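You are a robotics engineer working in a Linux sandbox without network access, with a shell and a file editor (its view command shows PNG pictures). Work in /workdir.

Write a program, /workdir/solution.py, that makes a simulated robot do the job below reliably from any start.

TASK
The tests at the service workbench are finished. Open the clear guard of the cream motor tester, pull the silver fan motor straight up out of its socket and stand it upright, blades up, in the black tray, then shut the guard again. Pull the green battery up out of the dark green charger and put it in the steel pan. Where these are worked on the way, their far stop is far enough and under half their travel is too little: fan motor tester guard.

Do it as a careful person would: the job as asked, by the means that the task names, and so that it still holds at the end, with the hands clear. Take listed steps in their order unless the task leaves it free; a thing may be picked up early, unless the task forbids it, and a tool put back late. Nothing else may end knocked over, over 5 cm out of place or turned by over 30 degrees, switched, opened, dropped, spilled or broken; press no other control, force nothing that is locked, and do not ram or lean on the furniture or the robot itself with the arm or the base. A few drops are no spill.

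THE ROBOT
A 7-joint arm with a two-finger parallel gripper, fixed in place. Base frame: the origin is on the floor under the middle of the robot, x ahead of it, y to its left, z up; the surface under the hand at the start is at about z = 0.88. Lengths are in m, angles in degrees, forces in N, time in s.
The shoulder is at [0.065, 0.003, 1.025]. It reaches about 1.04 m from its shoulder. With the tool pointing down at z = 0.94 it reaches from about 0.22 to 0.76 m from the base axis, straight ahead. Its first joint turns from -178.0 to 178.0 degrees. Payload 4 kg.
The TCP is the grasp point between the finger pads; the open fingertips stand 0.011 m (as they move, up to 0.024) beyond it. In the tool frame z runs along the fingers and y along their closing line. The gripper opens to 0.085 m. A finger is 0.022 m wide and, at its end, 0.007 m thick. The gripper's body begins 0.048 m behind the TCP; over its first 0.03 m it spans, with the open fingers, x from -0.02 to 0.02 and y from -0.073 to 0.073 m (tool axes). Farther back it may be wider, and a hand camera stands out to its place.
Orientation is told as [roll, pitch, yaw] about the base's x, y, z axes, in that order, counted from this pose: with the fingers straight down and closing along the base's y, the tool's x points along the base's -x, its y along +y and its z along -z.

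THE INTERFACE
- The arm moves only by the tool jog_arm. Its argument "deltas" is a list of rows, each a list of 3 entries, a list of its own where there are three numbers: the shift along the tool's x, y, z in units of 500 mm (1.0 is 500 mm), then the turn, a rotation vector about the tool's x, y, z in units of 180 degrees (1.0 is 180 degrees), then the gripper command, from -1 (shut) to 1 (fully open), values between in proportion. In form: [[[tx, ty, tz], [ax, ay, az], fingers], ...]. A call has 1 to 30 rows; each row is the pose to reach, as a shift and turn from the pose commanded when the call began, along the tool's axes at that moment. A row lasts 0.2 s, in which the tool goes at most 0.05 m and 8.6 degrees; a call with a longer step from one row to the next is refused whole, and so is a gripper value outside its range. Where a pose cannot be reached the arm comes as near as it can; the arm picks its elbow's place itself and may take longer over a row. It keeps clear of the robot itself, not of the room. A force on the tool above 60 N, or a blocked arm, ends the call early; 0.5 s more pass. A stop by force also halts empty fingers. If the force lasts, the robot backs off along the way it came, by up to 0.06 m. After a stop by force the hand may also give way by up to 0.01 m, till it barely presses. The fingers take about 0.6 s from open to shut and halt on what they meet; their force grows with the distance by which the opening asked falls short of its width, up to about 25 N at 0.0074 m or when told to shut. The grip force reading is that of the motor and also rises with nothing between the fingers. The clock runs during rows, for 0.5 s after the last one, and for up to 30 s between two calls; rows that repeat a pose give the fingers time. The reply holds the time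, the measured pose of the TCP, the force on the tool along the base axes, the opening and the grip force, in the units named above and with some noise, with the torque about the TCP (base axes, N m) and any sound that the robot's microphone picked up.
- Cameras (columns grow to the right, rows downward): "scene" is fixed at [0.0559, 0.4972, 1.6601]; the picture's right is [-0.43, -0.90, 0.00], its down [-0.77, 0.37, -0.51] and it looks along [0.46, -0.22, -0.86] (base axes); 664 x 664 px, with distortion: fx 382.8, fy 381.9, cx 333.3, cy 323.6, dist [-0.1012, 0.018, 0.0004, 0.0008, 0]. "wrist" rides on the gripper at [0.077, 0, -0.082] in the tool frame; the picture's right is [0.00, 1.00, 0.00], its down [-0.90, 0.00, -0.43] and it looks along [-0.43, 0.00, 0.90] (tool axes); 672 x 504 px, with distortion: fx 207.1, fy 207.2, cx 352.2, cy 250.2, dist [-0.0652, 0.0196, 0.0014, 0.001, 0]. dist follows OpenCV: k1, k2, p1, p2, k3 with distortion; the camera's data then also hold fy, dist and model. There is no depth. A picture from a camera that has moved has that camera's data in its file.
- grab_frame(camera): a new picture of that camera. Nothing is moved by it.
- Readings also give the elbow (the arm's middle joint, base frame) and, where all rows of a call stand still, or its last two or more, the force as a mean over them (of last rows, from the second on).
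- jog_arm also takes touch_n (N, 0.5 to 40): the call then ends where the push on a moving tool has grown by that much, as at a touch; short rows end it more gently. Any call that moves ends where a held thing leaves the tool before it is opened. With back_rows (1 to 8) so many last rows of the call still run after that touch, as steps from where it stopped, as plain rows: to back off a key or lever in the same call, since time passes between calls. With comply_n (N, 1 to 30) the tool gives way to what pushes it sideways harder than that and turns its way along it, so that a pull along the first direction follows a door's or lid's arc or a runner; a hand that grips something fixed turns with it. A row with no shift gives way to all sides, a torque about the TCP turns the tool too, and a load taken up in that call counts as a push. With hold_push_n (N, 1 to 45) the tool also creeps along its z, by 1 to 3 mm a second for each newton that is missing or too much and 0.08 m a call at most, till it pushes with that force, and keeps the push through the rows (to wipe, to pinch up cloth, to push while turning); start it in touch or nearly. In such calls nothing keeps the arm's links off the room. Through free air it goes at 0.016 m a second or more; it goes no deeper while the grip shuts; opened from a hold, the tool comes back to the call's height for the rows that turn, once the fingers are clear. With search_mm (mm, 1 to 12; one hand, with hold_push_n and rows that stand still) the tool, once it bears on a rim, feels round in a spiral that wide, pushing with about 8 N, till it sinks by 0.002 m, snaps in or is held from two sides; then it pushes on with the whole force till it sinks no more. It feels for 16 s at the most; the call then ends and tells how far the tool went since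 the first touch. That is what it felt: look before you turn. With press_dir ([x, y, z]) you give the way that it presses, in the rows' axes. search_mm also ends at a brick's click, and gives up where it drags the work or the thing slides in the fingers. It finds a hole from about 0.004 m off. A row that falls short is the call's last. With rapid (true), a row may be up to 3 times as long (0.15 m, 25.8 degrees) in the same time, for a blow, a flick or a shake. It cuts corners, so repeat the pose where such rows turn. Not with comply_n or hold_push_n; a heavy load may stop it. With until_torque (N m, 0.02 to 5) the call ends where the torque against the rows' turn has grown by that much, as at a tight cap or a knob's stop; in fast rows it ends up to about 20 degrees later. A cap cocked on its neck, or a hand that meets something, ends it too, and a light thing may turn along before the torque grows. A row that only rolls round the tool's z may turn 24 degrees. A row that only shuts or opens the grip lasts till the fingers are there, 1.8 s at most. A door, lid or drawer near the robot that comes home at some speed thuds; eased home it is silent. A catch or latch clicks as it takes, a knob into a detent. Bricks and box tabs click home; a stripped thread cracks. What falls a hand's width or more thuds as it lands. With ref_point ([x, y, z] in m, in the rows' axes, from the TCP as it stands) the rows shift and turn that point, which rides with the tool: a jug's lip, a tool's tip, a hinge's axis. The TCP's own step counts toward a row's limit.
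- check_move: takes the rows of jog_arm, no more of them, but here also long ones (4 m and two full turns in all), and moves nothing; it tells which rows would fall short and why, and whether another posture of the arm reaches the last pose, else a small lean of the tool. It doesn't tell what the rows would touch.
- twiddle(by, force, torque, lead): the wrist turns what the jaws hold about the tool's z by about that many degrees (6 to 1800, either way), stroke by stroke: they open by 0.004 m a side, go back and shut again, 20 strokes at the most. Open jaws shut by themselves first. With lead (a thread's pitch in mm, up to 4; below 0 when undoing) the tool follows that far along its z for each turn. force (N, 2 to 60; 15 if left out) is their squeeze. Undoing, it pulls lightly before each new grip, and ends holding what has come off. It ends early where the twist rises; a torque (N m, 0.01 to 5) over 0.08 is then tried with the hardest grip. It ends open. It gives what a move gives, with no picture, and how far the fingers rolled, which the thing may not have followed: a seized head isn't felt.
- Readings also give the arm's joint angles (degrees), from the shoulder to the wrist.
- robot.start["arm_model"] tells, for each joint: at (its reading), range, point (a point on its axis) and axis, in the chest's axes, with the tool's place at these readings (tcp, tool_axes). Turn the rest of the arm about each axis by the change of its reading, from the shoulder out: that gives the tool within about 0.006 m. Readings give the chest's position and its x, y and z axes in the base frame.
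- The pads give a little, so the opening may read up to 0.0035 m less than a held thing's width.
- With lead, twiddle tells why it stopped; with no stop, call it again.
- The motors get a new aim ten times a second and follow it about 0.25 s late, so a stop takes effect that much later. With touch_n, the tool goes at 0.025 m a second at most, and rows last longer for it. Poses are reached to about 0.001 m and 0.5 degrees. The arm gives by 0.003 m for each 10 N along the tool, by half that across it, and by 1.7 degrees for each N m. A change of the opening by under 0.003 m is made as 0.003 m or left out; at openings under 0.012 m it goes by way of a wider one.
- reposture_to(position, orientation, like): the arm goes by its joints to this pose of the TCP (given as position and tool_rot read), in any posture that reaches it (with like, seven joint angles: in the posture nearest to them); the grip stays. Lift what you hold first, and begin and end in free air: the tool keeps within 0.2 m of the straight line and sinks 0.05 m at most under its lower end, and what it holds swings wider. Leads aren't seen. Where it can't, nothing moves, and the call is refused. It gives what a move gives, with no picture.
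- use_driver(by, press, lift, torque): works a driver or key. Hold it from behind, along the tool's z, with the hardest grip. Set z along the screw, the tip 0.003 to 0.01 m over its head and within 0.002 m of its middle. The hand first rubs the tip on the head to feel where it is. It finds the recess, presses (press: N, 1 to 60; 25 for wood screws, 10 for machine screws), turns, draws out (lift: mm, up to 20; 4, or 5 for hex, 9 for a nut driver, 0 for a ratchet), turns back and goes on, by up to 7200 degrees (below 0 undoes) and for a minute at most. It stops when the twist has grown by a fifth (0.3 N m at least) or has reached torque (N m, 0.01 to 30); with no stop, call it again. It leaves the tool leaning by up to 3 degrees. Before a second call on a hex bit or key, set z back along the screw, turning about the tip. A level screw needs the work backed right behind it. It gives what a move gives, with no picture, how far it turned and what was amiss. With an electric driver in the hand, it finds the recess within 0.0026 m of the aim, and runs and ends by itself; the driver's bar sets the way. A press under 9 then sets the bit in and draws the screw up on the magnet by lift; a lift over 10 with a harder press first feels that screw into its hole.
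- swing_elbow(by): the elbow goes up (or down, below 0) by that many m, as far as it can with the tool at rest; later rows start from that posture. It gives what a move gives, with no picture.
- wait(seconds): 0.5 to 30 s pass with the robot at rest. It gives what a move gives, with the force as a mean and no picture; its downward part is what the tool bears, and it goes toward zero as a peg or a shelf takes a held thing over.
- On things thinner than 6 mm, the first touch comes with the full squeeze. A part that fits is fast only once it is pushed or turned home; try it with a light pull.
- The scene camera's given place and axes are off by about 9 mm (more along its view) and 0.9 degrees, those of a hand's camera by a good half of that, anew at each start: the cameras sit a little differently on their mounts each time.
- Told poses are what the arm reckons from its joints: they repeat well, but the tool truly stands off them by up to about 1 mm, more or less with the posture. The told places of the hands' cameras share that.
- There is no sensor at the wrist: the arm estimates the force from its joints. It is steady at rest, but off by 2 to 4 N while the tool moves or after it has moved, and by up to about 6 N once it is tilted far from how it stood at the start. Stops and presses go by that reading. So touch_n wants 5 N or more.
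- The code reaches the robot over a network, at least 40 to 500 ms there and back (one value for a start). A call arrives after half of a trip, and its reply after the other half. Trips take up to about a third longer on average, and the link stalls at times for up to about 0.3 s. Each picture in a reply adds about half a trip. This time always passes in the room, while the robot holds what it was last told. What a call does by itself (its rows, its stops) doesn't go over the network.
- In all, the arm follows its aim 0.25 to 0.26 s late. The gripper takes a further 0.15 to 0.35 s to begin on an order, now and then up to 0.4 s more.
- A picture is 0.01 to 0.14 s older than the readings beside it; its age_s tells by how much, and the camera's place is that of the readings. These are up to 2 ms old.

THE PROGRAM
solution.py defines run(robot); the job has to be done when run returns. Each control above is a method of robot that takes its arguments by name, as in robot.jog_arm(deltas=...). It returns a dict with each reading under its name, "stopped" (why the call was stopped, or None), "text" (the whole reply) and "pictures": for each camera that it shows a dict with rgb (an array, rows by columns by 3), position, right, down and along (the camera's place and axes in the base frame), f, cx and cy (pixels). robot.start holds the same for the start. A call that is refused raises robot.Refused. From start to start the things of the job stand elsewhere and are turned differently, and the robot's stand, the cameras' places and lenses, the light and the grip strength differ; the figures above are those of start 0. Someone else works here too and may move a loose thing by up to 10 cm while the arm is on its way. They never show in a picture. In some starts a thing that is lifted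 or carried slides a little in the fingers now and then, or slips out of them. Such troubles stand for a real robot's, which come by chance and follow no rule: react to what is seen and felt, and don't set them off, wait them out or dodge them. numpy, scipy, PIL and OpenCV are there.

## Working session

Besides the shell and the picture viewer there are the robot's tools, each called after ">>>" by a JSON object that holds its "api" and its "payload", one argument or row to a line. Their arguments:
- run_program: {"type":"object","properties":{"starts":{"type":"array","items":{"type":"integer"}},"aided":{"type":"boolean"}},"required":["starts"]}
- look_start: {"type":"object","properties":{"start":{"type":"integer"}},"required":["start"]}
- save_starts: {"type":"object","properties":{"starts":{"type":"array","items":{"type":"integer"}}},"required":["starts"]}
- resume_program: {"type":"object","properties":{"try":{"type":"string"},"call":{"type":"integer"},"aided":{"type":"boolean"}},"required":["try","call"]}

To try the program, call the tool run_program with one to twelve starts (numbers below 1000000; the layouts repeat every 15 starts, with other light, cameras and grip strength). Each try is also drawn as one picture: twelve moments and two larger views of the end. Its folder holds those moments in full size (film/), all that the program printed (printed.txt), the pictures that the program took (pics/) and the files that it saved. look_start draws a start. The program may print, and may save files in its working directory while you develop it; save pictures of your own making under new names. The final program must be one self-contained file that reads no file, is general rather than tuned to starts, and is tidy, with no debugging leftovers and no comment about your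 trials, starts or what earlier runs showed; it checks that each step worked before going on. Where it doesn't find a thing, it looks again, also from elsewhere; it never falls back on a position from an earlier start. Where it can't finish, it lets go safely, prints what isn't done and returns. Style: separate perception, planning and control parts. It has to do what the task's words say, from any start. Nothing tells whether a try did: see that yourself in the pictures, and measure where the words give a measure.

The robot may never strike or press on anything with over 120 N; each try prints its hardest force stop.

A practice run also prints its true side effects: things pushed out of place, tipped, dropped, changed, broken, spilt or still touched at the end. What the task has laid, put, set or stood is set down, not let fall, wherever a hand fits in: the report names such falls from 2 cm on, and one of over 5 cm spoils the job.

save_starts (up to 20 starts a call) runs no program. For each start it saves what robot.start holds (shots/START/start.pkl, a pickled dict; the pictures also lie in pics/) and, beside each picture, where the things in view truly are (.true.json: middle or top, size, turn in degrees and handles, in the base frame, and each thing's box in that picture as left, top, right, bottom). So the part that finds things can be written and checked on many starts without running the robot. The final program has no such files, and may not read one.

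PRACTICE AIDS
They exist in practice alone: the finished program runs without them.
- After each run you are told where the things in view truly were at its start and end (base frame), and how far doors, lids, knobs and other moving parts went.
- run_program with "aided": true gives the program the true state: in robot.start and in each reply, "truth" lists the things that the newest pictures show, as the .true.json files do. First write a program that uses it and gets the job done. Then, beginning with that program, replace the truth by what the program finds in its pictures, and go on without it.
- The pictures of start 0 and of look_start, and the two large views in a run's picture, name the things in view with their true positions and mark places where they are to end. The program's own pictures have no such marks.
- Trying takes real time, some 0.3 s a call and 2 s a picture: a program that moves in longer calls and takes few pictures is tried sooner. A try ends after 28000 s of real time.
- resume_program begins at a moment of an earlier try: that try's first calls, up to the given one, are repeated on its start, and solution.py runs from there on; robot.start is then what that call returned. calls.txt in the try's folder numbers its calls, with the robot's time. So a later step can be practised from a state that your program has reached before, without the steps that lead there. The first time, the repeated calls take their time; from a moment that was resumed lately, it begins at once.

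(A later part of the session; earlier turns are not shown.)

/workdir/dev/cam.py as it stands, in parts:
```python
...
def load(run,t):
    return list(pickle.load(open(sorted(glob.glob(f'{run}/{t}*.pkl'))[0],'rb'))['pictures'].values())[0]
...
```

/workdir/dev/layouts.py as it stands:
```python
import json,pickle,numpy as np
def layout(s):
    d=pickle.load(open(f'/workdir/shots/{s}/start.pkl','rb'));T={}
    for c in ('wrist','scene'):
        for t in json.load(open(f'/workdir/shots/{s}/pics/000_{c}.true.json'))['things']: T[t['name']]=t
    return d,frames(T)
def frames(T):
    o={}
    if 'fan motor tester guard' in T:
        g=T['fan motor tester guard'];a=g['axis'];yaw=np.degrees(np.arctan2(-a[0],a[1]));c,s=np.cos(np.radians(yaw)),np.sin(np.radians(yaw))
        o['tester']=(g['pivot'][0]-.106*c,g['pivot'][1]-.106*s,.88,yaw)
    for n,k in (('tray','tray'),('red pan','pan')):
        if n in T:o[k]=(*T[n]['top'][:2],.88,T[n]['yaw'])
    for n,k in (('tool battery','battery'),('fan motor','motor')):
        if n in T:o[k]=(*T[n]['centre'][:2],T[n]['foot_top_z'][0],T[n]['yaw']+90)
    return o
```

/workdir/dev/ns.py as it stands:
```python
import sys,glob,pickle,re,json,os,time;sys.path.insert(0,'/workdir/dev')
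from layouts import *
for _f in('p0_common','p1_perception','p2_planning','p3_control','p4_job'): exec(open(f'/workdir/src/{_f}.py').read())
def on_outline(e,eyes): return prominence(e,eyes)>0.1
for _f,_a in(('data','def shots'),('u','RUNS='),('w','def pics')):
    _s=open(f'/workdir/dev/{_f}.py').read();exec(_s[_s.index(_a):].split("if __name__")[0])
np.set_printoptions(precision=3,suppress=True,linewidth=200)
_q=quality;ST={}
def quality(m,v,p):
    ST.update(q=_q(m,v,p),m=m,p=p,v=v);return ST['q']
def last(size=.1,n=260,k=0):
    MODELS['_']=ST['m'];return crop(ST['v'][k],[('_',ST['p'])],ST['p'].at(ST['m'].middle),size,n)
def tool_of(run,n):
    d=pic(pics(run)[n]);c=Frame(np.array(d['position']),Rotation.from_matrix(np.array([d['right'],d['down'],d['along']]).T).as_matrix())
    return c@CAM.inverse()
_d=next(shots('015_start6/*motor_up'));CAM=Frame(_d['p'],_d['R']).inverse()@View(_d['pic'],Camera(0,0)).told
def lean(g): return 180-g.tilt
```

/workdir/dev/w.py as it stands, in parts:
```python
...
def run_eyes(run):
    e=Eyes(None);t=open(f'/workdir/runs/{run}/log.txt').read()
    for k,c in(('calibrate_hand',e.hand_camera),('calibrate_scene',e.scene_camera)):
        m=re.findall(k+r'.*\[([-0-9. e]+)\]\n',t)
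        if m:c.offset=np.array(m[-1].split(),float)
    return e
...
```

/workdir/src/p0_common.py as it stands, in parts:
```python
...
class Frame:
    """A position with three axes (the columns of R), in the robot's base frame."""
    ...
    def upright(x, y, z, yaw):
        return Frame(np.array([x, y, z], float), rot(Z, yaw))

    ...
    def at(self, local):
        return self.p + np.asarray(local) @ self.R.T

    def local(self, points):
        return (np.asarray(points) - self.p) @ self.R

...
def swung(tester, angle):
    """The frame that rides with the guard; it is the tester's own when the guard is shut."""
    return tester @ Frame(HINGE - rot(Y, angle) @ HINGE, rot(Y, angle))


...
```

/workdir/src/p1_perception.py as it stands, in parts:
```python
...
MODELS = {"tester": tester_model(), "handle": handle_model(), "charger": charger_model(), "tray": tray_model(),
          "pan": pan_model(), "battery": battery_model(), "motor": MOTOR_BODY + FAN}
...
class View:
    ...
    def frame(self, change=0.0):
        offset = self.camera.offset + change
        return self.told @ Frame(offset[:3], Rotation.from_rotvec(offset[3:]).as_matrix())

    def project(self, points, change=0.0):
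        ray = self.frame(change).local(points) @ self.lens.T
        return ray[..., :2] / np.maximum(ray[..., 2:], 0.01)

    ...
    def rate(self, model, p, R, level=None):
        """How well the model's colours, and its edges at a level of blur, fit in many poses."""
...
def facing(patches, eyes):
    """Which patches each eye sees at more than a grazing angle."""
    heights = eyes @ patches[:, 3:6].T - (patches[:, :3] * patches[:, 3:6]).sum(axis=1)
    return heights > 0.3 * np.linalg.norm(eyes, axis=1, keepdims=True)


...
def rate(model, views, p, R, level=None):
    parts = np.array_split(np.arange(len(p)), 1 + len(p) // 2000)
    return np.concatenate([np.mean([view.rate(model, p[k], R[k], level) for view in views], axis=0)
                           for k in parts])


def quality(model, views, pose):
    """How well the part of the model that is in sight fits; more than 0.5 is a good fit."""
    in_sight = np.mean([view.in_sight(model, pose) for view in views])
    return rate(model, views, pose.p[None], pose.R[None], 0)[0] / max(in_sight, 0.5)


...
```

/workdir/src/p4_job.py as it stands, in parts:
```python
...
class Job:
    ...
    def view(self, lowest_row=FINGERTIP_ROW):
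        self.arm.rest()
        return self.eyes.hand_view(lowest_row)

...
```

>>> {"api": "run_program", "payload": {
  "starts": [21,24,25,26,27,28]
}}

```text
start 21: the program ran to its end; ended at 230 s after 120 calls; force stops 0; side effects: none; picture: runs/034_start21/film.png
truly, at the start (base frame, m): fan motor tester guard middle [0.622, -0.113, 1.0], turned to -0.0 degrees (shut 0.0, open 95.0); fan motor middle [0.626, -0.117, 0.959], turned -135.0 degrees; tray top [0.29, -0.137, 0.884], turned -179.0 degrees; tool battery middle [0.463, -0.456, 0.94], turned -135.0 degrees; red pan top [0.153, -0.39, 0.884], turned -72.0 degrees; fan motor tester power switch middle [0.435, -0.067, 0.936], turned to -7.0 degrees (shut -7.0, open 7.0); fan motor tester test key middle [0.477, -0.025, 0.934], slid to -0.0 (shut 0.0, open 0.003); deli tray middle [0.29, -0.137, 0.9], turned -179.0 degrees; fan motor blades middle [0.626, -0.117, 0.996], turned to 0.0 degrees (shut 0.0, open 360.0); flaring tool screw middle [0.689, 0.272, 1.023], turned to 0.0 degrees (shut 0.0, open 720.0)
truly, at the end (base frame, m): fan motor tester guard middle [0.622, -0.113, 1.0], turned to -0.0 degrees (shut 0.0, open 95.0); fan motor middle [0.283, -0.138, 0.913], turned 163.0 degrees; tray top [0.29, -0.14, 0.884], turned -178.0 degrees; tool battery middle [0.153, -0.39, 0.909], turned -135.0 degrees; red pan top [0.153, -0.39, 0.884], turned -72.0 degrees; temperature logger middle [-0.083, -0.458, 0.891], turned -132.0 degrees; drip pan middle [0.153, -0.39, 0.907], turned -72.0 degrees; logger reader read key middle [-0.021, -0.636, 0.924], slid to -0.0 (shut 0.0, open 0.003); temperature logger middle [-0.126, -0.501, 0.891], turned -132.0 degrees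; logger reader print key middle [-0.059, -0.674, 0.924], slid to -0.0 (shut 0.0, open 0.003); temperature logger middle [-0.168, -0.543, 0.891], turned -130.0 degrees; logger reader power switch middle [-0.096, -0.71, 0.926], turned to -7.0 degrees (shut -7.0, open 7.0); temperature logger middle [-0.211, -0.585, 0.891], turned -137.0 degrees; battery charger power switch middle [0.325, -0.53, 0.921], turned to -7.0 degrees (shut -7.0, open 7.0); fan motor blades middle [0.283, -0.138, 0.95], turned to -24.4 degrees (shut 0.0, open 360.0); deli tray middle [0.29, -0.14, 0.9], turned -178.0 degrees
truly, parts that move: fan motor tester guard turns from 0 (shut) to 95 (open) degrees: -0 at the start, -0 to 95 on the way, -0 at the end; fan motor tester power switch turns from -7 (shut) to 7 (open) degrees: -7 at the start, -7 to -7 on the way, -7 at the end; fan motor tester test key slides from 0 (shut) to 3 (open) mm: -0 at the start, -0 to -0 on the way, -0 at the end; fan motor blades turns from 0 (shut) to 360 (open) degrees: 0 at the start, -24.4 to 0.3 on the way, -24.4 at the end; flaring tool screw turns from 0 (shut) to 720 (open) degrees: 0 at the start, 0 to 0 on the way, 0 at the end; battery charger power switch turns from -7 (shut) to 7 (open) degrees: -7 at the start, -7 to -7 on the way, -7 at the end; logger reader read key slides from 0 (shut) to 3 (open) mm: -0 at the start, -0 to -0 on the way, -0 at the end; flaring tool clamp turns from 0 (shut) to 110 (open) degrees: -0 at the start, -0 to -0 on the way, -0 at the end
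The job is done.

start 24: the program ran to its end; ended at 98 s after 52 calls; force stops 0; side effects: none; picture: runs/034_start24/film.png
truly, at the start (base frame, m): fan motor tester guard middle [0.46, -0.47, 1.0], turned to -0.0 degrees (shut 0.0, open 95.0); fan motor middle [0.46, -0.475, 0.959], turned -180.0 degrees; tray top [0.55, -0.185, 0.884], turned -7.0 degrees; tool battery middle [0.105, -0.6, 0.94], turned -180.0 degrees; red pan top [0.168, -0.193, 0.884], turned -143.0 degrees; deli tray middle [0.55, -0.185, 0.9], turned -7.0 degrees; fan motor tester test key middle [0.42, -0.305, 0.934], slid to -0.0 (shut 0.0, open 0.003); flaring tool screw middle [0.78, -0.245, 1.023], turned to 0.0 degrees (shut 0.0, open 720.0); fan motor tester power switch middle [0.36, -0.305, 0.936], turned to -7.0 degrees (shut -7.0, open 7.0)
truly, at the end (base frame, m): fan motor tester guard middle [0.46, -0.61, 1.089], turned to 95.0 degrees (shut 0.0, open 95.0); fan motor middle [0.46, -0.475, 0.959], turned -180.0 degrees; tray top [0.55, -0.185, 0.884], turned -7.0 degrees; tool battery middle [0.105, -0.6, 0.94], turned -180.0 degrees; red pan top [0.168, -0.193, 0.884], turned -143.0 degrees; fan motor tester power switch middle [0.36, -0.305, 0.936], turned to -7.0 degrees (shut -7.0, open 7.0); fan motor tester test key middle [0.42, -0.305, 0.934], slid to -0.0 (shut 0.0, open 0.003); fan motor blades middle [0.46, -0.474, 0.996], turned to -0.0 degrees (shut 0.0, open 360.0)
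truly, parts that move: fan motor tester guard turns from 0 (shut) to 95 (open) degrees: -0 at the start, -0 to 95 on the way, 95 at the end; fan motor tester test key slides from 0 (shut) to 3 (open) mm: -0 at the start, -0 to -0 on the way, -0 at the end; flaring tool screw turns from 0 (shut) to 720 (open) degrees: 0 at the start, 0 to 0 on the way, 0 at the end; fan motor tester power switch turns from -7 (shut) to 7 (open) degrees: -7 at the start, -7 to -7 on the way, -7 at the end; fan motor blades turns from 0 (shut) to 360 (open) degrees: 0 at the start, 0 to 0 on the way, -0 at the end; battery charger power switch turns from -7 (shut) to 7 (open) degrees: -7 at the start, -7 to -7 on the way, -7 at the end
Stopped, because the guard's handle was not found. Not done: open the guard; stand the motor in the tray; shut the guard; put the battery in the pan.

start 25: the program ran to its end; ended at 489 s after 212 calls; force stops 0; side effects: none; picture: runs/034_start25/film.png
truly, at the start (base frame, m): fan motor tester guard middle [0.52, 0.46, 1.0], turned to -0.0 degrees (shut 0.0, open 95.0); fan motor middle [0.525, 0.46, 0.959], turned -90.0 degrees; tray top [0.223, 0.401, 0.884], turned -98.0 degrees; tool battery middle [0.65, 0.105, 0.94], turned -90.0 degrees; red pan top [0.394, -0.117, 0.884], turned 175.0 degrees; drip pan middle [0.394, -0.117, 0.907], turned 175.0 degrees; battery charger power switch middle [0.605, -0.045, 0.921], turned to -7.0 degrees (shut -7.0, open 7.0); temperature logger middle [0.265, -0.253, 0.891], turned -87.0 degrees; fan motor tester power switch middle [0.355, 0.36, 0.936], turned to -7.0 degrees (shut -7.0, open 7.0); temperature logger middle [0.265, -0.313, 0.891], turned -87.0 degrees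; fan motor tester test key middle [0.355, 0.42, 0.934], slid to -0.0 (shut 0.0, open 0.003); logger reader read key middle [0.435, -0.365, 0.924], slid to -0.0 (shut 0.0, open 0.003)
truly, at the end (base frame, m): fan motor tester guard middle [0.52, 0.46, 1.0], turned to -0.0 degrees (shut 0.0, open 95.0); fan motor middle [0.222, 0.395, 0.913], turned -91.0 degrees; tray top [0.222, 0.4, 0.884], turned -98.0 degrees; tool battery middle [0.395, -0.116, 0.909], turned -90.0 degrees; red pan top [0.394, -0.117, 0.884], turned 175.0 degrees; battery charger power switch middle [0.605, -0.045, 0.921], turned to -7.0 degrees (shut -7.0, open 7.0); drip pan middle [0.394, -0.117, 0.907], turned 175.0 degrees; temperature logger middle [0.265, -0.253, 0.891], turned -87.0 degrees; logger reader read key middle [0.435, -0.365, 0.924], slid to -0.0 (shut 0.0, open 0.003); fan motor tester power switch middle [0.355, 0.36, 0.936], turned to -7.0 degrees (shut -7.0, open 7.0); temperature logger middle [0.265, -0.313, 0.891], turned -87.0 degrees; fan motor tester test key middle [0.355, 0.42, 0.934], slid to -0.0 (shut 0.0, open 0.003)
truly, parts that move: fan motor tester guard turns from 0 (shut) to 95 (open) degrees: -0 at the start, -0 to 95 on the way, -0 at the end; battery charger power switch turns from -7 (shut) to 7 (open) degrees: -7 at the start, -7 to -7 on the way, -7 at the end; fan motor tester power switch turns from -7 (shut) to 7 (open) degrees: -7 at the start, -7 to -7 on the way, -7 at the end; fan motor tester test key slides from 0 (shut) to 3 (open) mm: -0 at the start, -0 to -0 on the way, -0 at the end; logger reader read key slides from 0 (shut) to 3 (open) mm: -0 at the start, -0 to -0 on the way, -0 at the end; fan motor blades turns from 0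 (shut) to 360 (open) degrees: 0 at the start, -26.8 to 0 on the way, -26.8 at the end; flaring tool screw turns from 0 (shut) to 720 (open) degrees: 0 at the start, 0 to 0 on the way, 0 at the end; logger reader print key slides from 0 (shut) to 3 (open) mm: -0 at the start, -0 to -0 on the way, -0 at the end
Looking again, because the motor had to be put down for a new grip.
Looking again, because the fingers did not close on it squarely.
The job is done.

start 26: the program ran to its end; ended at 224 s after 112 calls; force stops 0; side effects: none; picture: runs/034_start26/film.png
truly, at the start (base frame, m): fan motor tester guard middle [0.52, 0.46, 1.0], turned to -0.0 degrees (shut 0.0, open 95.0); fan motor middle [0.525, 0.46, 0.959], turned -90.0 degrees; tray top [0.233, 0.48, 0.884], turned -86.0 degrees; tool battery middle [0.65, 0.105, 0.94], turned -90.0 degrees; red pan top [0.262, 0.115, 0.884], turned -172.0 degrees; battery charger power switch middle [0.605, -0.045, 0.921], turned to -7.0 degrees (shut -7.0, open 7.0); logger reader read key middle [0.435, -0.365, 0.924], slid to -0.0 (shut 0.0, open 0.003); temperature logger middle [0.265, -0.152, 0.891], turned -87.0 degrees; temperature logger middle [0.265, -0.092, 0.891], turned -87.0 degrees; temperature logger middle [0.265, -0.212, 0.891], turned -85.0 degrees; temperature logger middle [0.265, -0.272, 0.891], turned -92.0 degrees; logger reader print key middle [0.435, -0.418, 0.924], slid to -0.0 (shut 0.0, open 0.003); logger reader power switch middle [0.435, -0.47, 0.926], turned to -7.0 degrees (shut -7.0, open 7.0); drip pan middle [0.262, 0.115, 0.907], turned -172.0 degrees
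truly, at the end (base frame, m): fan motor tester guard middle [0.52, 0.46, 1.0], turned to -0.0 degrees (shut 0.0, open 95.0); fan motor middle [0.242, 0.475, 0.913], turned -86.0 degrees; tray top [0.233, 0.48, 0.884], turned -86.0 degrees; tool battery middle [0.262, 0.116, 0.909], turned 180.0 degrees; red pan top [0.262, 0.115, 0.884], turned -172.0 degrees; drip pan middle [0.262, 0.115, 0.907], turned -172.0 degrees; temperature logger middle [0.265, -0.092, 0.891], turned -87.0 degrees; fan motor tester power switch middle [0.355, 0.36, 0.936], turned to -7.0 degrees (shut -7.0, open 7.0); temperature logger middle [0.265, -0.152, 0.891], turned -87.0 degrees; fan motor tester test key middle [0.355, 0.42, 0.934], slid to -0.0 (shut 0.0, open 0.003); fan motor blades middle [0.242, 0.475, 0.95], turned to -20.1 degrees (shut 0.0, open 360.0); temperature logger middle [0.265, -0.212, 0.891], turned -85.0 degrees; deli tray middle [0.233, 0.48, 0.9], turned -86.0 degrees; temperature logger middle [0.265, -0.272, 0.891], turned -92.0 degrees
truly, parts that move: fan motor tester guard turns from 0 (shut) to 95 (open) degrees: -0 at the start, -0 to 95 on the way, -0 at the end; battery charger power switch turns from -7 (shut) to 7 (open) degrees: -7 at the start, -7 to -7 on the way, -7 at the end; logger reader read key slides from 0 (shut) to 3 (open) mm: -0 at the start, -0 to -0 on the way, -0 at the end; logger reader print key slides from 0 (shut) to 3 (open) mm: -0 at the start, -0 to -0 on the way, -0 at the end; logger reader power switch turns from -7 (shut) to 7 (open) degrees: -7 at the start, -7 to -7 on the way, -7 at the end; fan motor tester power switch turns from -7 (shut) to 7 (open) degrees: -7 at the start, -7 to -7 on the way, -7 at the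 end; fan motor blades turns from 0 (shut) to 360 (open) degrees: 0 at the start, -20.1 to 0.4 on the way, -20.1 at the end; fan motor tester test key slides from 0 (shut) to 3 (open) mm: -0 at the start, -0 to -0 on the way, -0 at the end
The job is done.

start 27: the program ran to its end; ended at 214 s after 115 calls; force stops 0; side effects: none; picture: runs/034_start27/film.png
truly, at the start (base frame, m): fan motor tester guard middle [0.41, -0.47, 1.0], turned to -0.0 degrees (shut 0.0, open 95.0); fan motor middle [0.41, -0.475, 0.959], turned -180.0 degrees; tray top [0.446, -0.186, 0.884], turned 1.0 degrees; tool battery middle [0.055, -0.6, 0.94], turned -180.0 degrees; red pan top [0.066, -0.35, 0.884], turned -173.0 degrees; deli tray middle [0.446, -0.186, 0.9], turned 1.0 degrees; fan motor tester test key middle [0.37, -0.305, 0.934], slid to -0.0 (shut 0.0, open 0.003); fan motor tester power switch middle [0.31, -0.305, 0.936], turned to -7.0 degrees (shut -7.0, open 7.0)
truly, at the end (base frame, m): fan motor tester guard middle [0.41, -0.47, 1.0], turned to -0.0 degrees (shut 0.0, open 95.0); fan motor middle [0.44, -0.193, 0.913], turned -179.0 degrees; tool battery middle [0.066, -0.351, 0.909], turned 180.0 degrees; red pan top [0.066, -0.35, 0.884], turned -173.0 degrees; battery charger power switch middle [-0.095, -0.555, 0.921], turned to -7.0 degrees (shut -7.0, open 7.0); drip pan middle [0.066, -0.35, 0.907], turned -173.0 degrees; temperature logger middle [-0.143, -0.215, 0.891], turned -177.0 degrees; temperature logger middle [-0.203, -0.215, 0.891], turned -177.0 degrees; temperature logger middle [-0.263, -0.215, 0.891], turned -175.0 degrees; temperature logger middle [-0.323, -0.215, 0.891], turned 178.0 degrees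; logger reader read key middle [-0.415, -0.385, 0.924], slid to -0.0 (shut 0.0, open 0.003); fan motor tester power switch middle [0.31, -0.305, 0.936], turned to -7.0 degrees (shut -7.0, open 7.0); logger reader print key middle [-0.468, -0.385, 0.924], slid to -0.0 (shut 0.0, open 0.003)
truly, parts that move: fan motor tester guard turns from 0 (shut) to 95 (open) degrees: -0 at the start, -0 to 95 on the way, -0 at the end; fan motor tester test key slides from 0 (shut) to 3 (open) mm: -0 at the start, -0 to -0 on the way, -0 at the end; fan motor tester power switch turns from -7 (shut) to 7 (open) degrees: -7 at the start, -7 to -7 on the way, -7 at the end; fan motor blades turns from 0 (shut) to 360 (open) degrees: 0 at the start, -24.6 to 0 on the way, -24.6 at the end; flaring tool screw turns from 0 (shut) to 720 (open) degrees: 0 at the start, 0 to 0 on the way, 0 at the end; battery charger power switch turns from -7 (shut) to 7 (open) degrees: -7 at the start, -7 to -7 on the way, -7 at the end; flaring tool clamp turns from 0 (shut) to 110 (open) degrees: -0 at the start, -0 to -0 on the way, -0 at the end; flaring tool wing nut turns from 0 (shut) to 180 (open) degrees: 0 at the start, 0 to 0 on the way, 0 at the end
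The job is done.

start 28: the program ran to its end; ended at 212 s after 117 calls; force stops 0; side effects: none; picture: runs/034_start28/film.png
truly, at the start (base frame, m): fan motor tester guard middle [0.57, 0.46, 1.0], turned to -0.0 degrees (shut 0.0, open 95.0); fan motor middle [0.575, 0.46, 0.959], turned -90.0 degrees; tray top [0.267, 0.394, 0.884], turned 7.0 degrees; tool battery middle [0.7, 0.105, 0.94], turned -90.0 degrees; red pan top [0.447, 0.171, 0.884], turned 70.0 degrees; temperature logger middle [0.315, -0.085, 0.891], turned -87.0 degrees; drip pan middle [0.447, 0.171, 0.907], turned 70.0 degrees; temperature logger middle [0.315, -0.145, 0.891], turned -87.0 degrees; temperature logger middle [0.315, -0.205, 0.891], turned -85.0 degrees; battery charger power switch middle [0.655, -0.045, 0.921], turned to -7.0 degrees (shut -7.0, open 7.0); temperature logger middle [0.315, -0.265, 0.891], turned -92.0 degrees; fan motor tester power switch middle [0.405, 0.36, 0.936], turned to -7.0 degrees (shut -7.0, open 7.0); fan motor tester test key middle [0.405, 0.42, 0.934], slid to -0.0 (shut 0.0, open 0.003); deli tray middle [0.267, 0.394, 0.9], turned 7.0 degrees
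truly, at the end (base frame, m): fan motor tester guard middle [0.57, 0.46, 1.0], turned to -0.0 degrees (shut 0.0, open 95.0); fan motor middle [0.265, 0.386, 0.913], turned 26.0 degrees; tool battery middle [0.447, 0.171, 0.909], turned -90.0 degrees; red pan top [0.447, 0.171, 0.884], turned 70.0 degrees; fan motor tester power switch middle [0.405, 0.36, 0.936], turned to -7.0 degrees (shut -7.0, open 7.0); fan motor tester test key middle [0.405, 0.42, 0.934], slid to -0.0 (shut 0.0, open 0.003); drip pan middle [0.447, 0.171, 0.907], turned 70.0 degrees; fan motor blades middle [0.265, 0.386, 0.95], turned to 23.4 degrees (shut 0.0, open 360.0); deli tray middle [0.268, 0.39, 0.9], turned 8.0 degrees; battery charger power switch middle [0.655, -0.045, 0.921], turned to -7.0 degrees (shut -7.0, open 7.0); temperature logger middle [0.315, -0.085, 0.891], turned -87.0 degrees
truly, parts that move: fan motor tester guard turns from 0 (shut) to 95 (open) degrees: -0 at the start, -0 to 95 on the way, -0 at the end; battery charger power switch turns from -7 (shut) to 7 (open) degrees: -7 at the start, -7 to -7 on the way, -7 at the end; fan motor tester power switch turns from -7 (shut) to 7 (open) degrees: -7 at the start, -7 to -7 on the way, -7 at the end; fan motor tester test key slides from 0 (shut) to 3 (open) mm: -0 at the start, -0 to -0 on the way, -0 at the end; fan motor blades turns from 0 (shut) to 360 (open) degrees: 0 at the start, -1.2 to 23.4 on the way, 23.4 at the end; flaring tool screw turns from 0 (shut) to 720 (open) degrees: 0 at the start, 0 to 0 on the way, 0 at the end
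The job is done.
```

```bash
cd /workdir; cut -c1-170 runs/034_start24/log.txt | grep -v "route\|__init__\|choose cost"; echo; cut -c1-170 runs/034_start25/log.txt | grep -v "route\|__init__\|choose cost" | sed -n '14,62p'; cd dev; python w.py 2 0.9 034_start24:7,8,9,10,11
```

```text
t0 find_level tester [1] [0.1 0.  0. ] 0.8 -> ([ 0.469 -0.479  0.88 ] y-90.7 t0.0) q0.63 pic0
t8 find_level tester [1] [ 0.469 -0.479  0.88 ] 0.15 -> ([ 0.463 -0.466  0.88 ] y-89.7 t0.0) q0.46 raw([ 0.463 -0.466  0.88 ] y-89.7 t0.0) pic1
t21 calibrate_hand [2] ([ 0.463 -0.466  0.88 ] y-89.7 t0.0) -> ([ 0.46  -0.475  0.88 ] y-89.6 t0.0) [ 0.006  0.003 -0.001 -0.     0.007  0.003]
t21 find_level charger [1] [0.1 0.  0. ] 0.8 -> ([ 0.111 -0.596  0.88 ] y-91.1 t0.0) q0.64 pic3
t26 find_level charger [1] [ 0.111 -0.596  0.88 ] 0.15 -> ([ 0.104 -0.599  0.88 ] y-89.6 t0.0) q0.52 raw([ 0.104 -0.599  0.88 ] y-89.6 t0.0) pic4
t26 find_level pan [1] [0.1 0.  0. ] 0.8 -> ([ 0.185 -0.194  0.88 ] y-143.9 t0.0) q0.71 pic4
t31 find_level pan [1] [ 0.185 -0.194  0.88 ] 0.15 -> ([ 0.166 -0.194  0.88 ] y37.5 t0.0) q0.63 pic5
t31 find_level tray [1] [0.1 0.  0. ] 0.8 -> ([ 0.559 -0.195  0.88 ] y173.8 t0.0) q0.60 pic5
t36 find_level tray [1] [ 0.559 -0.195  0.88 ] 0.15 -> ([ 0.549 -0.185  0.88 ] y-7.0 t0.0) q0.76 pic6
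t44 guard_angle -> None q0.42
t50 guard_angle -> None q-0.03
t57 guard_angle -> 0.25 q0.84
t80 guard_angle -> None q0.35
t86 guard_angle -> None q0.27
t93 guard_angle -> None q0.11
t97 guard_angle -> None q0.46
t97 let_go -> None op 0.0851 tcp [ 0.36  -0.253  1.317]

t57 find_level tray [1] [0.212 0.398 0.88 ] 0.15 -> ([0.222 0.401 0.88 ] y81.9 t0.0) q0.79 pic7
t72 guard_angle -> 0.0 q0.92
t90   stop: stopped in row 10: the force on the tool changed by as much as was ask [] [0.659 0.459 1.224] op 0.0115 [-1.5, 2.3, 1.2]
t97 guard_angle -> 94.5 q0.95
t103 find_level tray [1] [0.222 0.401 0.88 ] 0.15 -> ([0.222 0.401 0.88 ] y-98.1 t0.0) q0.77 pic10
t125 find_near motor [2] ([0.525 0.459 0.93 ] y-0.2 t0.0) 0.01 -> ([0.525 0.457 0.93 ] y-4.5 t1.0) q0.74 pic12
t138 take Grasp -> None op 0.0740 tcp [0.499 0.459 1.002]
t140 motor_grip -> ([-0.029  0.     0.039] y180.0 t83.2) q0.59
t143 measure_swing -> 32.79559276200146 op 0.0740 tcp [0.499 0.46  1.04 ]
t144 motor_grip -> ([-0.027  0.     0.033] y0.0 t116.9) q0.69
t144 measure_swing -> 32.79559276200146 op 0.0740 tcp [0.499 0.46  1.039]
t148 motor_grip -> ([-0.029  0.     0.044] y180.0 t89.1) q0.59
t148 measure_swing -> 32.79559276200146 op 0.0740 tcp [0.499 0.46  1.039]
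t152 carry function -> ([0.427 0.494 0.93 ] y-0.2 t0.0) op 0.0740 tcp [0.401 0.494 1.039]
t153 motor_grip -> ([-0.027  0.     0.033] y0.0 t116.7) q0.71
t153 measure_swing -> 32.79559276200146 op 0.0740 tcp [0.401 0.494 1.039]
t161 lower ([0.423 0.494 0.999] y-0.2 t117.0) -> None [0.423 0.495 0.987]
t167 set_down [9] 0.015 -> True op 0.0852 tcp [0.392 0.495 0.964]
t178 let_go -> None op 0.0852 tcp [0.32  0.494 1.1  ]
t201 choose RAISED it is out of reach 16
t201 find_loose motor [2] [0.423 0.495 0.93 ] 0.15 -> ([0.419 0.496 0.929] y-74.1 t1.1) q0.68 pic20
t222 choose RAISED there is no clear way for the arm 16
t222 find_loose motor [4] [0.418 0.496 0.966] 0.02 -> ([0.418 0.498 0.93 ] y-86.8 t0.8) q0.70 pic22
t222 seek motor [0.423 0.495 0.987] -> [2] op 0.0852 tcp [0.265 0.496 1.051]
t222 find_level tray [4] [0.222 0.401 0.88 ] 0.11 -> ([0.226 0.401 0.88 ] y-98.2 t0.0) q0.57 raw([0.226 0.401 0.88 ] y-98.2 t0.0) pic22
t222 motor_stands ([0.418 0.498 0.93 ] y-86.8 t0.8) [4] -> False op 0.0852 tcp [0.265 0.496 1.051]
t234 find_level tray [1] [0.222 0.401 0.88 ] 0.15 -> ([0.221 0.399 0.88 ] y82.1 t0.0) q0.79 pic23
t246 find_near motor [2] ([0.418 0.498 0.93 ] y-86.8 t0.8) 0.01 -> ([0.42  0.495 0.928] y72.7 t0.9) q0.52 raw([0.42  0.495 0.928] y72.7 t0.9) pic25
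t257 take RAISED the fingers did not close on it squarely
t259   stop: stopped in row 4: the held thing left the tool; the commanded pose is  [] [0.378 0.496 0.965] op 0.0 [1.2, 3.6, 3.0]
t263 let_go -> None op 0.0852 tcp [0.334 0.493 1.057]
t286 choose RAISED it is out of reach 16
t286 find_loose motor [2] [0.418 0.498 0.93 ] 0.15 -> ([0.439 0.54  0.93 ] y7.8 t1.6) q0.69 pic27
t308 choose RAISED it is out of reach 16
t308 find_loose motor [4] [0.439 0.539 0.967] 0.02 -> ([0.438 0.538 0.93 ] y-0.5 t0.6) q0.71 pic29
t308 seek motor [0.418 0.498 0.93 ] -> [2] op 0.0852 tcp [0.286 0.539 1.052]
t308 find_level tray [4] [0.221 0.399 0.88 ] 0.11 -> ([0.225 0.402 0.88 ] y-98.7 t0.0) q0.56 raw([0.225 0.402 0.88 ] y-98.7 t0.0) pic29
t308 motor_stands ([0.438 0.538 0.93 ] y-0.5 t0.6) [4] -> False op 0.0852 tcp [0.286 0.539 1.052]
t320 find_level tray [1] [0.221 0.399 0.88 ] 0.15 -> ([0.222 0.399 0.88 ] y-98.0 t0.0) q0.79 pic30
t333 find_near motor [2] ([0.438 0.538 0.93 ] y-0.5 t0.6) 0.01 -> ([0.438 0.537 0.93 ] y-5.9 t0.4) q0.70 pic32
t346 take Grasp -> None op 0.0740 tcp [0.412 0.539 1.001]
t347 motor_grip -> ([-0.027  0.     0.034] y0.0 t116.7) q0.70
t347 measure_swing -> -1.4210854715202004e-14 op 0.0740 tcp [0.412 0.539 1.001]
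t353 carry function -> ([0.226 0.399 0.884] y0.0 t0.0) op 0.0740 tcp [0.199 0.399 1.002]
t354 motor_grip -> ([-0.028  0.     0.035] y0.0 t117.7) q0.70
t354 measure_swing -> -1.4210854715202004e-14 op 0.0740 tcp [0.2   0.399 1.001]
t362   stop: stopped in row 14: the force on the tool changed by as much as was ask [] [0.205 0.398 0.924] op 0.074 [1.2, 3.0, -3.1]
t362 lower ([0.205 0.399 0.923] y0.0 t123.0) -> None [0.205 0.398 0.924]
t363 set_down [1] 0.015 -> True op 0.0848 tcp [0.205 0.399 0.923]
```

View /workdir/dev/v.png

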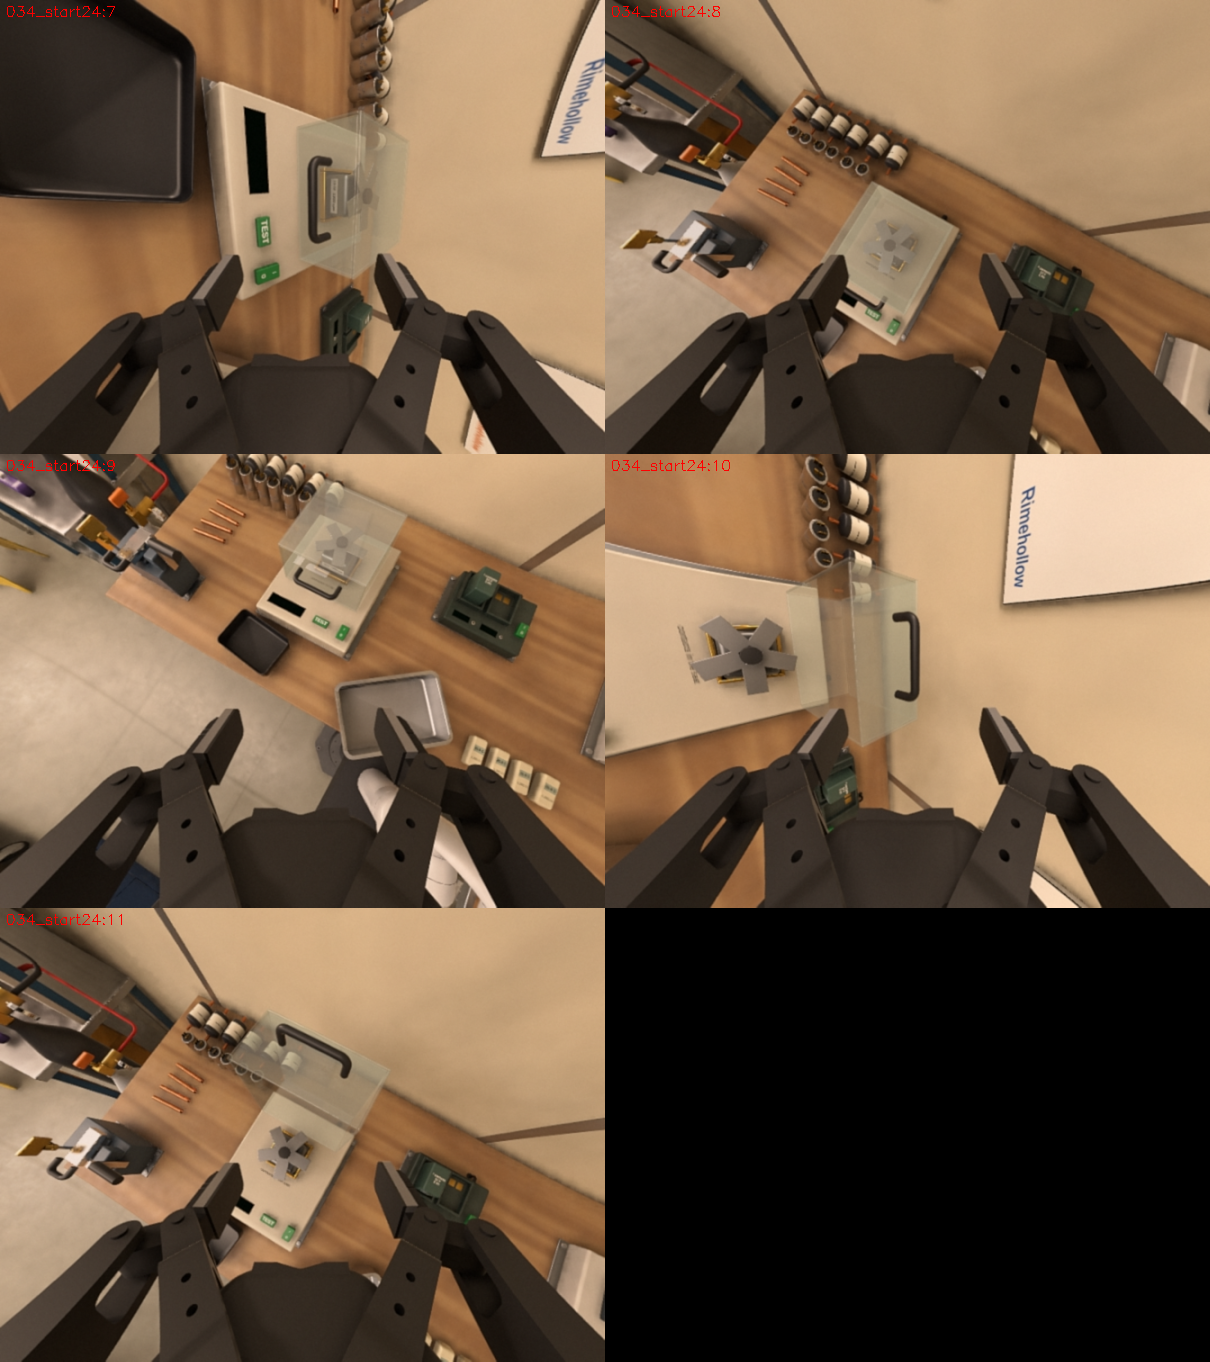

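```bash
cd /workdir; sed -n '/def _colour_maps/,/def _edge_maps/p' src/p1_perception.py; cd dev; cat > c4.py <<'E'
from ns import *
def tones(v):
    red, green, blue = np.log(cv2.GaussianBlur(v.rgb, (0, 0), 1.0) + 8).transpose(2, 0, 1)
    return np.dstack([red-blue,green-(red+blue)/2,(red+green+blue)/3])
run='034_start24';e=run_eyes(run);T=Frame.upright(.46,-.475,.88,-89.6)
for n,a in((7,0),(9,0),(10,95),(11,95),(13,95)):
    v=view(e,run,n);t=tones(v);m=MODELS['handle'];P=swung(T,a)
    f=facing(m.patches,P.local(v.frame().p)[None])[0]
    u=np.int32(v.project(P.at(m.patches[f,:3]))+.5)
    print(n,'handle',np.median(t[u[:,1],u[:,0]],0),'rgb',np.median(v.rgb[u[:,1],u[:,0]],0),'col',v.rate(m,P.p[None],P.R[None]),'q',quality(m,[v],P),'palm',np.median(t[450:500,340:420].reshape(-1,3),0))
E
python c4.py
```

```text
    def _colour_maps(self):
        red, green, blue = np.log(cv2.GaussianBlur(self.rgb, (0, 0), 1.0) + 8).transpose(2, 0, 1)
        tone = np.dstack([red - blue, green - (red + blue) / 2, green])
        wood = (red - blue > 0.42) & (red - green > 0.12) & (green > 3.6)
        tone -= np.median(tone[wood], axis=0) if wood.sum() > 2000 else np.float32([0.65, 0.05, 4.7])
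        maps = [1 / (1 + (((tone - np.float32(usual)) / np.float32(spread)) ** 2).sum(axis=2) ** 2 / 2)
                for usual, spread in COLOURS.values()]
        return (2 * np.dstack(maps) - 1) * self.seen

    def _edge_maps(self):
7 handle [0.34  0.001 3.902] rgb [51.375 42.688 35.031] col [-0.084] q 0.40483226627111435 palm [ 0.318 -0.007  4.029]
9 handle [0.417 0.02  3.937] rgb [51.625 41.    32.122] col [0.752] q 0.8398824334144592 palm [0.366 0.008 3.914]
10 handle [ 0.338 -0.007  3.812] rgb [45.656 36.938 31.334] col [-0.227] q 0.34379515051841736 palm [ 0.314 -0.003  4.02 ]
11 handle [ 0.381 -0.005  3.781] rgb [44.656 35.281 27.969] col [-0.325] q 0.26168853985635854 palm [0.375 0.012 3.898]
13 handle [ 0.359 -0.001  3.7  ] rgb [40.543 32.875 26.375] col [-0.028] q 0.46177570091711984 palm [0.366 0.008 3.889]
```

```bash
cd /workdir/dev; cat > c5.py <<'E'
from ns import *
RUNS=[os.path.basename(os.path.dirname(f)) for f in sorted(glob.glob('/workdir/runs/*/log.txt')) if 'calibrate_hand' in open(f).read()]
def tone_of(rgb):
    red, green, blue = np.log(cv2.GaussianBlur(rgb.astype('f'), (0, 0), 1.0) + 8).transpose(2, 0, 1)
    return np.dstack([red-blue,green-(red+blue)/2,green])
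D={}
for run in RUNS:
    s=int(run.split('start')[1])
    if s in D: continue
    T=Frame.upright(*layout(s%15)[1]['tester']);rows=[]
    for f in sorted(glob.glob(f'/workdir/runs/{run}/pics/*.png'))[:26]:
        d=pic(f);t=tone_of(d['rgb'])[::4,::4];h,w=t.shape[:2]
        uv=np.float32(np.mgrid[:h,:w][::-1].reshape(2,-1).T*4)
        xy=cv2.undistortPoints(uv[:,None],np.array([[d['f'],0,d['cx']],[0,d['fy'],d['cy']],[0,0,1]]),np.array(d['dist']))[:,0]
        ray=np.c_[xy,np.ones(len(xy))]@np.array([d['right'],d['down'],d['along']]);p=np.array(d['position'])
        k=(.88-p[2])/np.minimum(ray[:,2],-1e-3);P=p+k[:,None]*ray
        rows.append(dict(f=f,wrist='wrist' in f,t=t.reshape(-1,3),P=P.astype('f'),L=T.local(P).astype('f'),v=uv[:,1],u=uv[:,0]))
    D[s]=rows
pickle.dump(D,open('tones.pk','wb'))
E
python c5.py; cat > c6.py <<'E'
import pickle,numpy as np
np.set_printoptions(precision=2,suppress=True,linewidth=200,floatmode='fixed')
D=pickle.load(open('tones.pk','rb'))
def true(r):
    L,t=r['L'],r['t'];m=(L[:,0]>-.33)&(L[:,0]<.2)&(L[:,1]>-1)&(L[:,1]<.35)&((r['v']<280)|(not r['wrist']))
    if m.sum()<800: return None
    hi=np.percentile(t[m,0],90);m&=(t[:,0]>hi-.2)&(t[:,2]>3.6)
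    return np.median(t[m],0) if m.sum()>400 else None
def old(r):
    t=r['t'];m=(t[:,0]>.42)&(t[:,0]/2-t[:,1]>.12)&(t[:,2]>3.6)
    return np.median(t[m],0) if m.sum()>125 else np.array([.65,.05,4.7])
def palm(r): return np.median(r['t'][(r['v']>430)&(abs(r['u']-345)<50)],0)
if __name__=='__main__':
  for s,R in sorted(D.items()):
    W=[r for r in R if r['wrist']];tr=np.array([x for x in map(true,W) if x is not None]);m=np.median(tr,0)
    o=np.array([old(r) for r in W])-m;p=np.array([palm(r) for r in W]);S=[r for r in R if not r['wrist']][0]
    print('%2d'%s,'wood',m,'sd',tr.std(0),'| old err max',o[abs(o).argmax(0),[0,1,2]],'| palm-wood',np.median(p,0)-m,'sd',p.std(0),'| scene',true(S),old(S)-true(S))
E
python c6.py
```

```text
 0 wood [0.62 0.06 4.87] sd [0.05 0.01 0.13] | old err max [-0.09 -0.01  0.23] | palm-wood [-0.39 -0.02 -1.01] sd [0.08 0.02 0.22] | scene [0.64 0.05 4.80] [-0.01 -0.00 -0.00]
 2 wood [0.68 0.06 4.72] sd [0.04 0.01 0.11] | old err max [-0.09 -0.01  0.19] | palm-wood [-0.40 -0.02 -0.79] sd [0.06 0.01 0.16] | scene [0.71 0.06 4.63] [-0.01 -0.00  0.02]
 5 wood [0.68 0.07 4.80] sd [0.04 0.01 0.10] | old err max [-0.06 -0.01  0.16] | palm-wood [-0.40 -0.02 -0.89] sd [0.07 0.02 0.13] | scene [0.73 0.08 4.65] [-0.01  0.00  0.00]
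 6 wood [0.65 0.06 4.71] sd [0.04 0.00 0.12] | old err max [-0.05 -0.01  0.20] | palm-wood [-0.38 -0.01 -0.97] sd [0.06 0.01 0.12] | scene [0.66 0.05 4.60] [0.00 0.00 0.01]
10 wood [0.58 0.05 4.86] sd [0.05 0.01 0.10] | old err max [-0.04  0.01  0.26] | palm-wood [-0.39 -0.02 -0.93] sd [0.06 0.01 0.14] | scene [0.61 0.06 4.84] [ 0.00  0.00 -0.02]
12 wood [0.67 0.06 4.88] sd [0.03 0.00 0.09] | old err max [ 0.04 -0.01 -0.15] | palm-wood [-0.35 -0.01 -1.05] sd [0.07 0.02 0.21] | scene [0.69 0.04 4.62] [-0.00  0.00  0.03]
13 wood [0.44 0.06 4.92] sd [0.04 0.01 0.11] | old err max [ 0.07  0.01 -0.22] | palm-wood [-0.44 -0.03 -0.95] sd [0.08 0.02 0.30] | scene [0.49 0.05 4.52] [ 0.01  0.00 -0.04]
14 wood [0.75 0.06 4.84] sd [0.04 0.01 0.10] | old err max [-0.20 -0.01  0.17] | palm-wood [-0.37 -0.02 -1.04] sd [0.07 0.01 0.12] | scene [0.72 0.06 4.91] [-0.00 -0.00 -0.02]
15 wood [0.60 0.06 4.48] sd [0.05 0.01 0.12] | old err max [-0.06 -0.01  0.17] | palm-wood [-0.41 -0.01 -0.93] sd [0.07 0.02 0.20] | scene [0.59 0.06 4.63] [ 0.01  0.00 -0.04]
16 wood [0.55 0.05 4.87] sd [0.04 0.01 0.11] | old err max [ 0.05 -0.01 -0.22] | palm-wood [-0.43 -0.03 -1.04] sd [0.08 0.02 0.32] | scene [0.58 0.04 4.60] [0.01 0.00 0.01]
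17 wood [0.53 0.04 4.77] sd [0.04 0.01 0.11] | old err max [0.04 0.01 0.19] | palm-wood [-0.37 -0.02 -0.96] sd [0.07 0.02 0.20] | scene [0.54 0.06 4.53] [0.01 0.00 0.01]
18 wood [0.63 0.08 4.86] sd [0.03 0.00 0.09] | old err max [-0.03 -0.01 -0.19] | palm-wood [-0.42 -0.02 -0.97] sd [0.07 0.02 0.16] | scene [0.69 0.07 4.55] [-0.01  0.00  0.01]
19 wood [0.60 0.06 5.08] sd [0.05 0.01 0.10] | old err max [ 0.04  0.01 -0.29] | palm-wood [-0.37 -0.03 -1.04] sd [0.07 0.02 0.21] | scene [0.73 0.05 4.86] [-0.00  0.00  0.02]
20 wood [0.48 0.07 4.80] sd [0.04 0.01 0.08] | old err max [ 0.05  0.01 -0.22] | palm-wood [-0.41 -0.02 -0.93] sd [0.06 0.01 0.17] | scene [0.53 0.06 4.68] [0.00 0.00 0.01]
21 wood [0.65 0.07 5.14] sd [0.03 0.01 0.12] | old err max [-0.06  0.02  0.21] | palm-wood [-0.40 -0.03 -1.00] sd [0.05 0.01 0.18] | scene [0.64 0.07 4.55] [0.01 0.00 0.02]
22 wood [0.58 0.04 4.96] sd [0.05 0.01 0.10] | old err max [ 0.05 -0.01 -0.18] | palm-wood [-0.41 -0.04 -0.96] sd [0.08 0.02 0.35] | scene [0.56 0.06 4.72] [ 0.01  0.00 -0.01]
23 wood [0.74 0.06 4.81] sd [0.04 0.01 0.08] | old err max [-0.18 -0.01 -0.15] | palm-wood [-0.45 -0.04 -1.08] sd [0.08 0.02 0.33] | scene [0.72 0.06 4.72] [-0.01  0.00  0.00]
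24 wood [0.79 0.04 4.70] sd [0.03 0.00 0.08] | old err max [-0.33 -0.01  0.42] | palm-wood [-0.42 -0.03 -0.82] sd [0.05 0.01 0.17] | scene [0.69 0.05 4.65] [-0.00  0.00  0.00]
25 wood [0.52 0.06 4.73] sd [0.04 0.00 0.09] | old err max [0.03 0.01 0.13] | palm-wood [-0.39 -0.01 -0.93] sd [0.06 0.02 0.20] | scene [0.63 0.03 4.68] [ 0.00  0.00 -0.03]
26 wood [0.57 0.04 4.85] sd [0.03 0.00 0.09] | old err max [-0.04 -0.00  0.14] | palm-wood [-0.37 -0.01 -1.02] sd [0.06 0.01 0.10] | scene [0.53 0.03 4.74] [ 0.01  0.00 -0.02]
27 wood [0.48 0.04 4.85] sd [0.03 0.00 0.10] | old err max [0.04 0.01 0.16] | palm-wood [-0.37 -0.01 -0.98] sd [0.07 0.02 0.18] | scene [0.53 0.03 4.68] [0.01 0.00 0.02]
28 wood [0.57 0.08 4.97] sd [0.05 0.01 0.12] | old err max [ 0.05 -0.01 -0.24] | palm-wood [-0.39 -0.03 -0.93] sd [0.08 0.02 0.26] | scene [0.59 0.06 4.78] [ 0.01  0.00 -0.04]
```

```bash
cd /workdir/dev; cat > c7.py <<'E'
from c6 import *
def pooled(ts,pc=90,w=.18):
    t=np.vstack(ts);t=t[t[:,2]>3.6];return np.median(t[t[:,0]>np.percentile(t[:,0],pc)-w],0)
for s,R in sorted(D.items()):
    W=[r for r in R if r['wrist']];tr=np.array([x for x in map(true,W) if x is not None]);m=np.median(tr,0)
    ts=[r['t'][r['v']<280][::4] for r in W]
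    o=np.array([pooled(ts[1:k+1]) for k in range(1,len(W))])-m;S=[r for r in R if not r['wrist']][0]
    o0=np.array([pooled(ts[:k+1]) for k in range(1,len(W))])-m
    print('%2d'%s,'first',o[0],'max',o[abs(o).argmax(0),[0,1,2]],'last',o[-1],'| with start',o0[abs(o0).argmax(0),[0,1,2]],'| scene',pooled([S['t'][::4]])-true(S))
E
python c7.py
```

```text
 0 first [-0.13 -0.02  0.16] max [-0.13 -0.02  0.16] last [ 0.02  0.00 -0.01] | with start [ 0.03 -0.00 -0.10] | scene [-0.01 -0.00  0.00]
 2 first [0.02 0.00 0.00] max [ 0.03 -0.00 -0.05] last [ 0.01  0.00 -0.00] | with start [ 0.03  0.00 -0.04] | scene [0.00 0.00 0.02]
 5 first [-0.01 -0.01 -0.00] max [-0.02 -0.01  0.05] last [ 0.00 -0.00  0.00] | with start [-0.01 -0.01 -0.07] | scene [-0.00  0.00  0.01]
 6 first [-0.06 -0.00  0.14] max [-0.06 -0.00  0.14] last [-0.00  0.00 -0.00] | with start [-0.03 -0.00  0.04] | scene [0.01 0.00 0.00]
10 first [0.02 0.00 0.11] max [0.03 0.00 0.11] last [0.00 0.00 0.01] | with start [ 0.02 -0.00  0.10] | scene [ 0.00  0.00 -0.02]
12 first [-0.01  0.00  0.09] max [ 0.02 -0.00  0.09] last [ 0.00  0.00 -0.01] | with start [ 0.01 -0.00  0.07] | scene [0.00 0.00 0.02]
13 first [ 0.01 -0.00 -0.09] max [ 0.05 -0.01 -0.12] last [ 0.01  0.00 -0.02] | with start [ 0.05  0.00 -0.12] | scene [ 0.01  0.00 -0.03]
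14 first [-0.03 -0.00  0.10] max [-0.03 -0.00  0.10] last [ 0.00  0.00 -0.01] | with start [-0.01 -0.00 -0.03] | scene [ 0.00  0.00 -0.02]
15 first [-0.12 -0.01  0.19] max [-0.12 -0.01  0.19] last [0.01 0.00 0.01] | with start [0.02 0.00 0.05] | scene [ 0.01  0.00 -0.04]
16 first [0.01 0.00 0.02] max [ 0.03  0.00 -0.12] last [ 0.00  0.00 -0.05] | with start [ 0.03  0.00 -0.12] | scene [0.01 0.00 0.01]
17 first [-0.02 -0.00  0.14] max [-0.02 -0.00  0.14] last [-0.01  0.00  0.03] | with start [-0.01 -0.00  0.11] | scene [0.00 0.00 0.02]
18 first [0.02 0.00 0.04] max [0.03 0.00 0.07] last [ 0.01  0.00 -0.03] | with start [ 0.02 -0.00 -0.04] | scene [-0.00  0.00  0.02]
19 first [-0.02  0.01  0.14] max [0.04 0.01 0.14] last [ 0.01  0.00 -0.01] | with start [ 0.04  0.00 -0.06] | scene [0.01 0.00 0.01]
20 first [-0.06 -0.01  0.03] max [-0.06 -0.01 -0.10] last [-0.00 -0.00 -0.02] | with start [ 0.03 -0.00 -0.17] | scene [0.00 0.00 0.00]
21 first [ 0.00 -0.00 -0.06] max [ 0.04 -0.00 -0.13] last [ 0.00  0.00 -0.00] | with start [ 0.03 -0.01 -0.13] | scene [0.02 0.00 0.01]
22 first [ 0.01 -0.00  0.01] max [ 0.04 -0.00 -0.10] last [ 0.01 -0.00 -0.03] | with start [ 0.04 -0.00 -0.09] | scene [ 0.01  0.00 -0.01]
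23 first [-0.03 -0.01  0.01] max [-0.03 -0.01 -0.04] last [-0.00 -0.00 -0.01] | with start [ 0.02  0.00 -0.08] | scene [-0.00  0.00 -0.00]
24 first [-0.02 -0.00  0.07] max [ 0.03 -0.00  0.07] last [ 0.02  0.00 -0.03] | with start [ 0.03 -0.00 -0.06] | scene [0.00 0.00 0.00]
25 first [-0.01 -0.00  0.05] max [0.02 0.00 0.06] last [-0.00  0.00  0.04] | with start [ 0.02 -0.00  0.04] | scene [ 0.00  0.00 -0.03]
26 first [ 0.01 -0.00  0.02] max [0.02 0.00 0.06] last [0.00 0.00 0.01] | with start [ 0.01 -0.00 -0.09] | scene [ 0.01  0.00 -0.03]
27 first [-0.02 -0.00  0.13] max [-0.02 -0.00  0.13] last [0.00 0.00 0.01] | with start [-0.02 -0.00  0.09] | scene [0.01 0.00 0.02]
28 first [0.04 0.00 0.02] max [ 0.04 -0.00 -0.08] last [ 0.02  0.00 -0.02] | with start [ 0.03  0.00 -0.06] | scene [ 0.01  0.00 -0.03]
```

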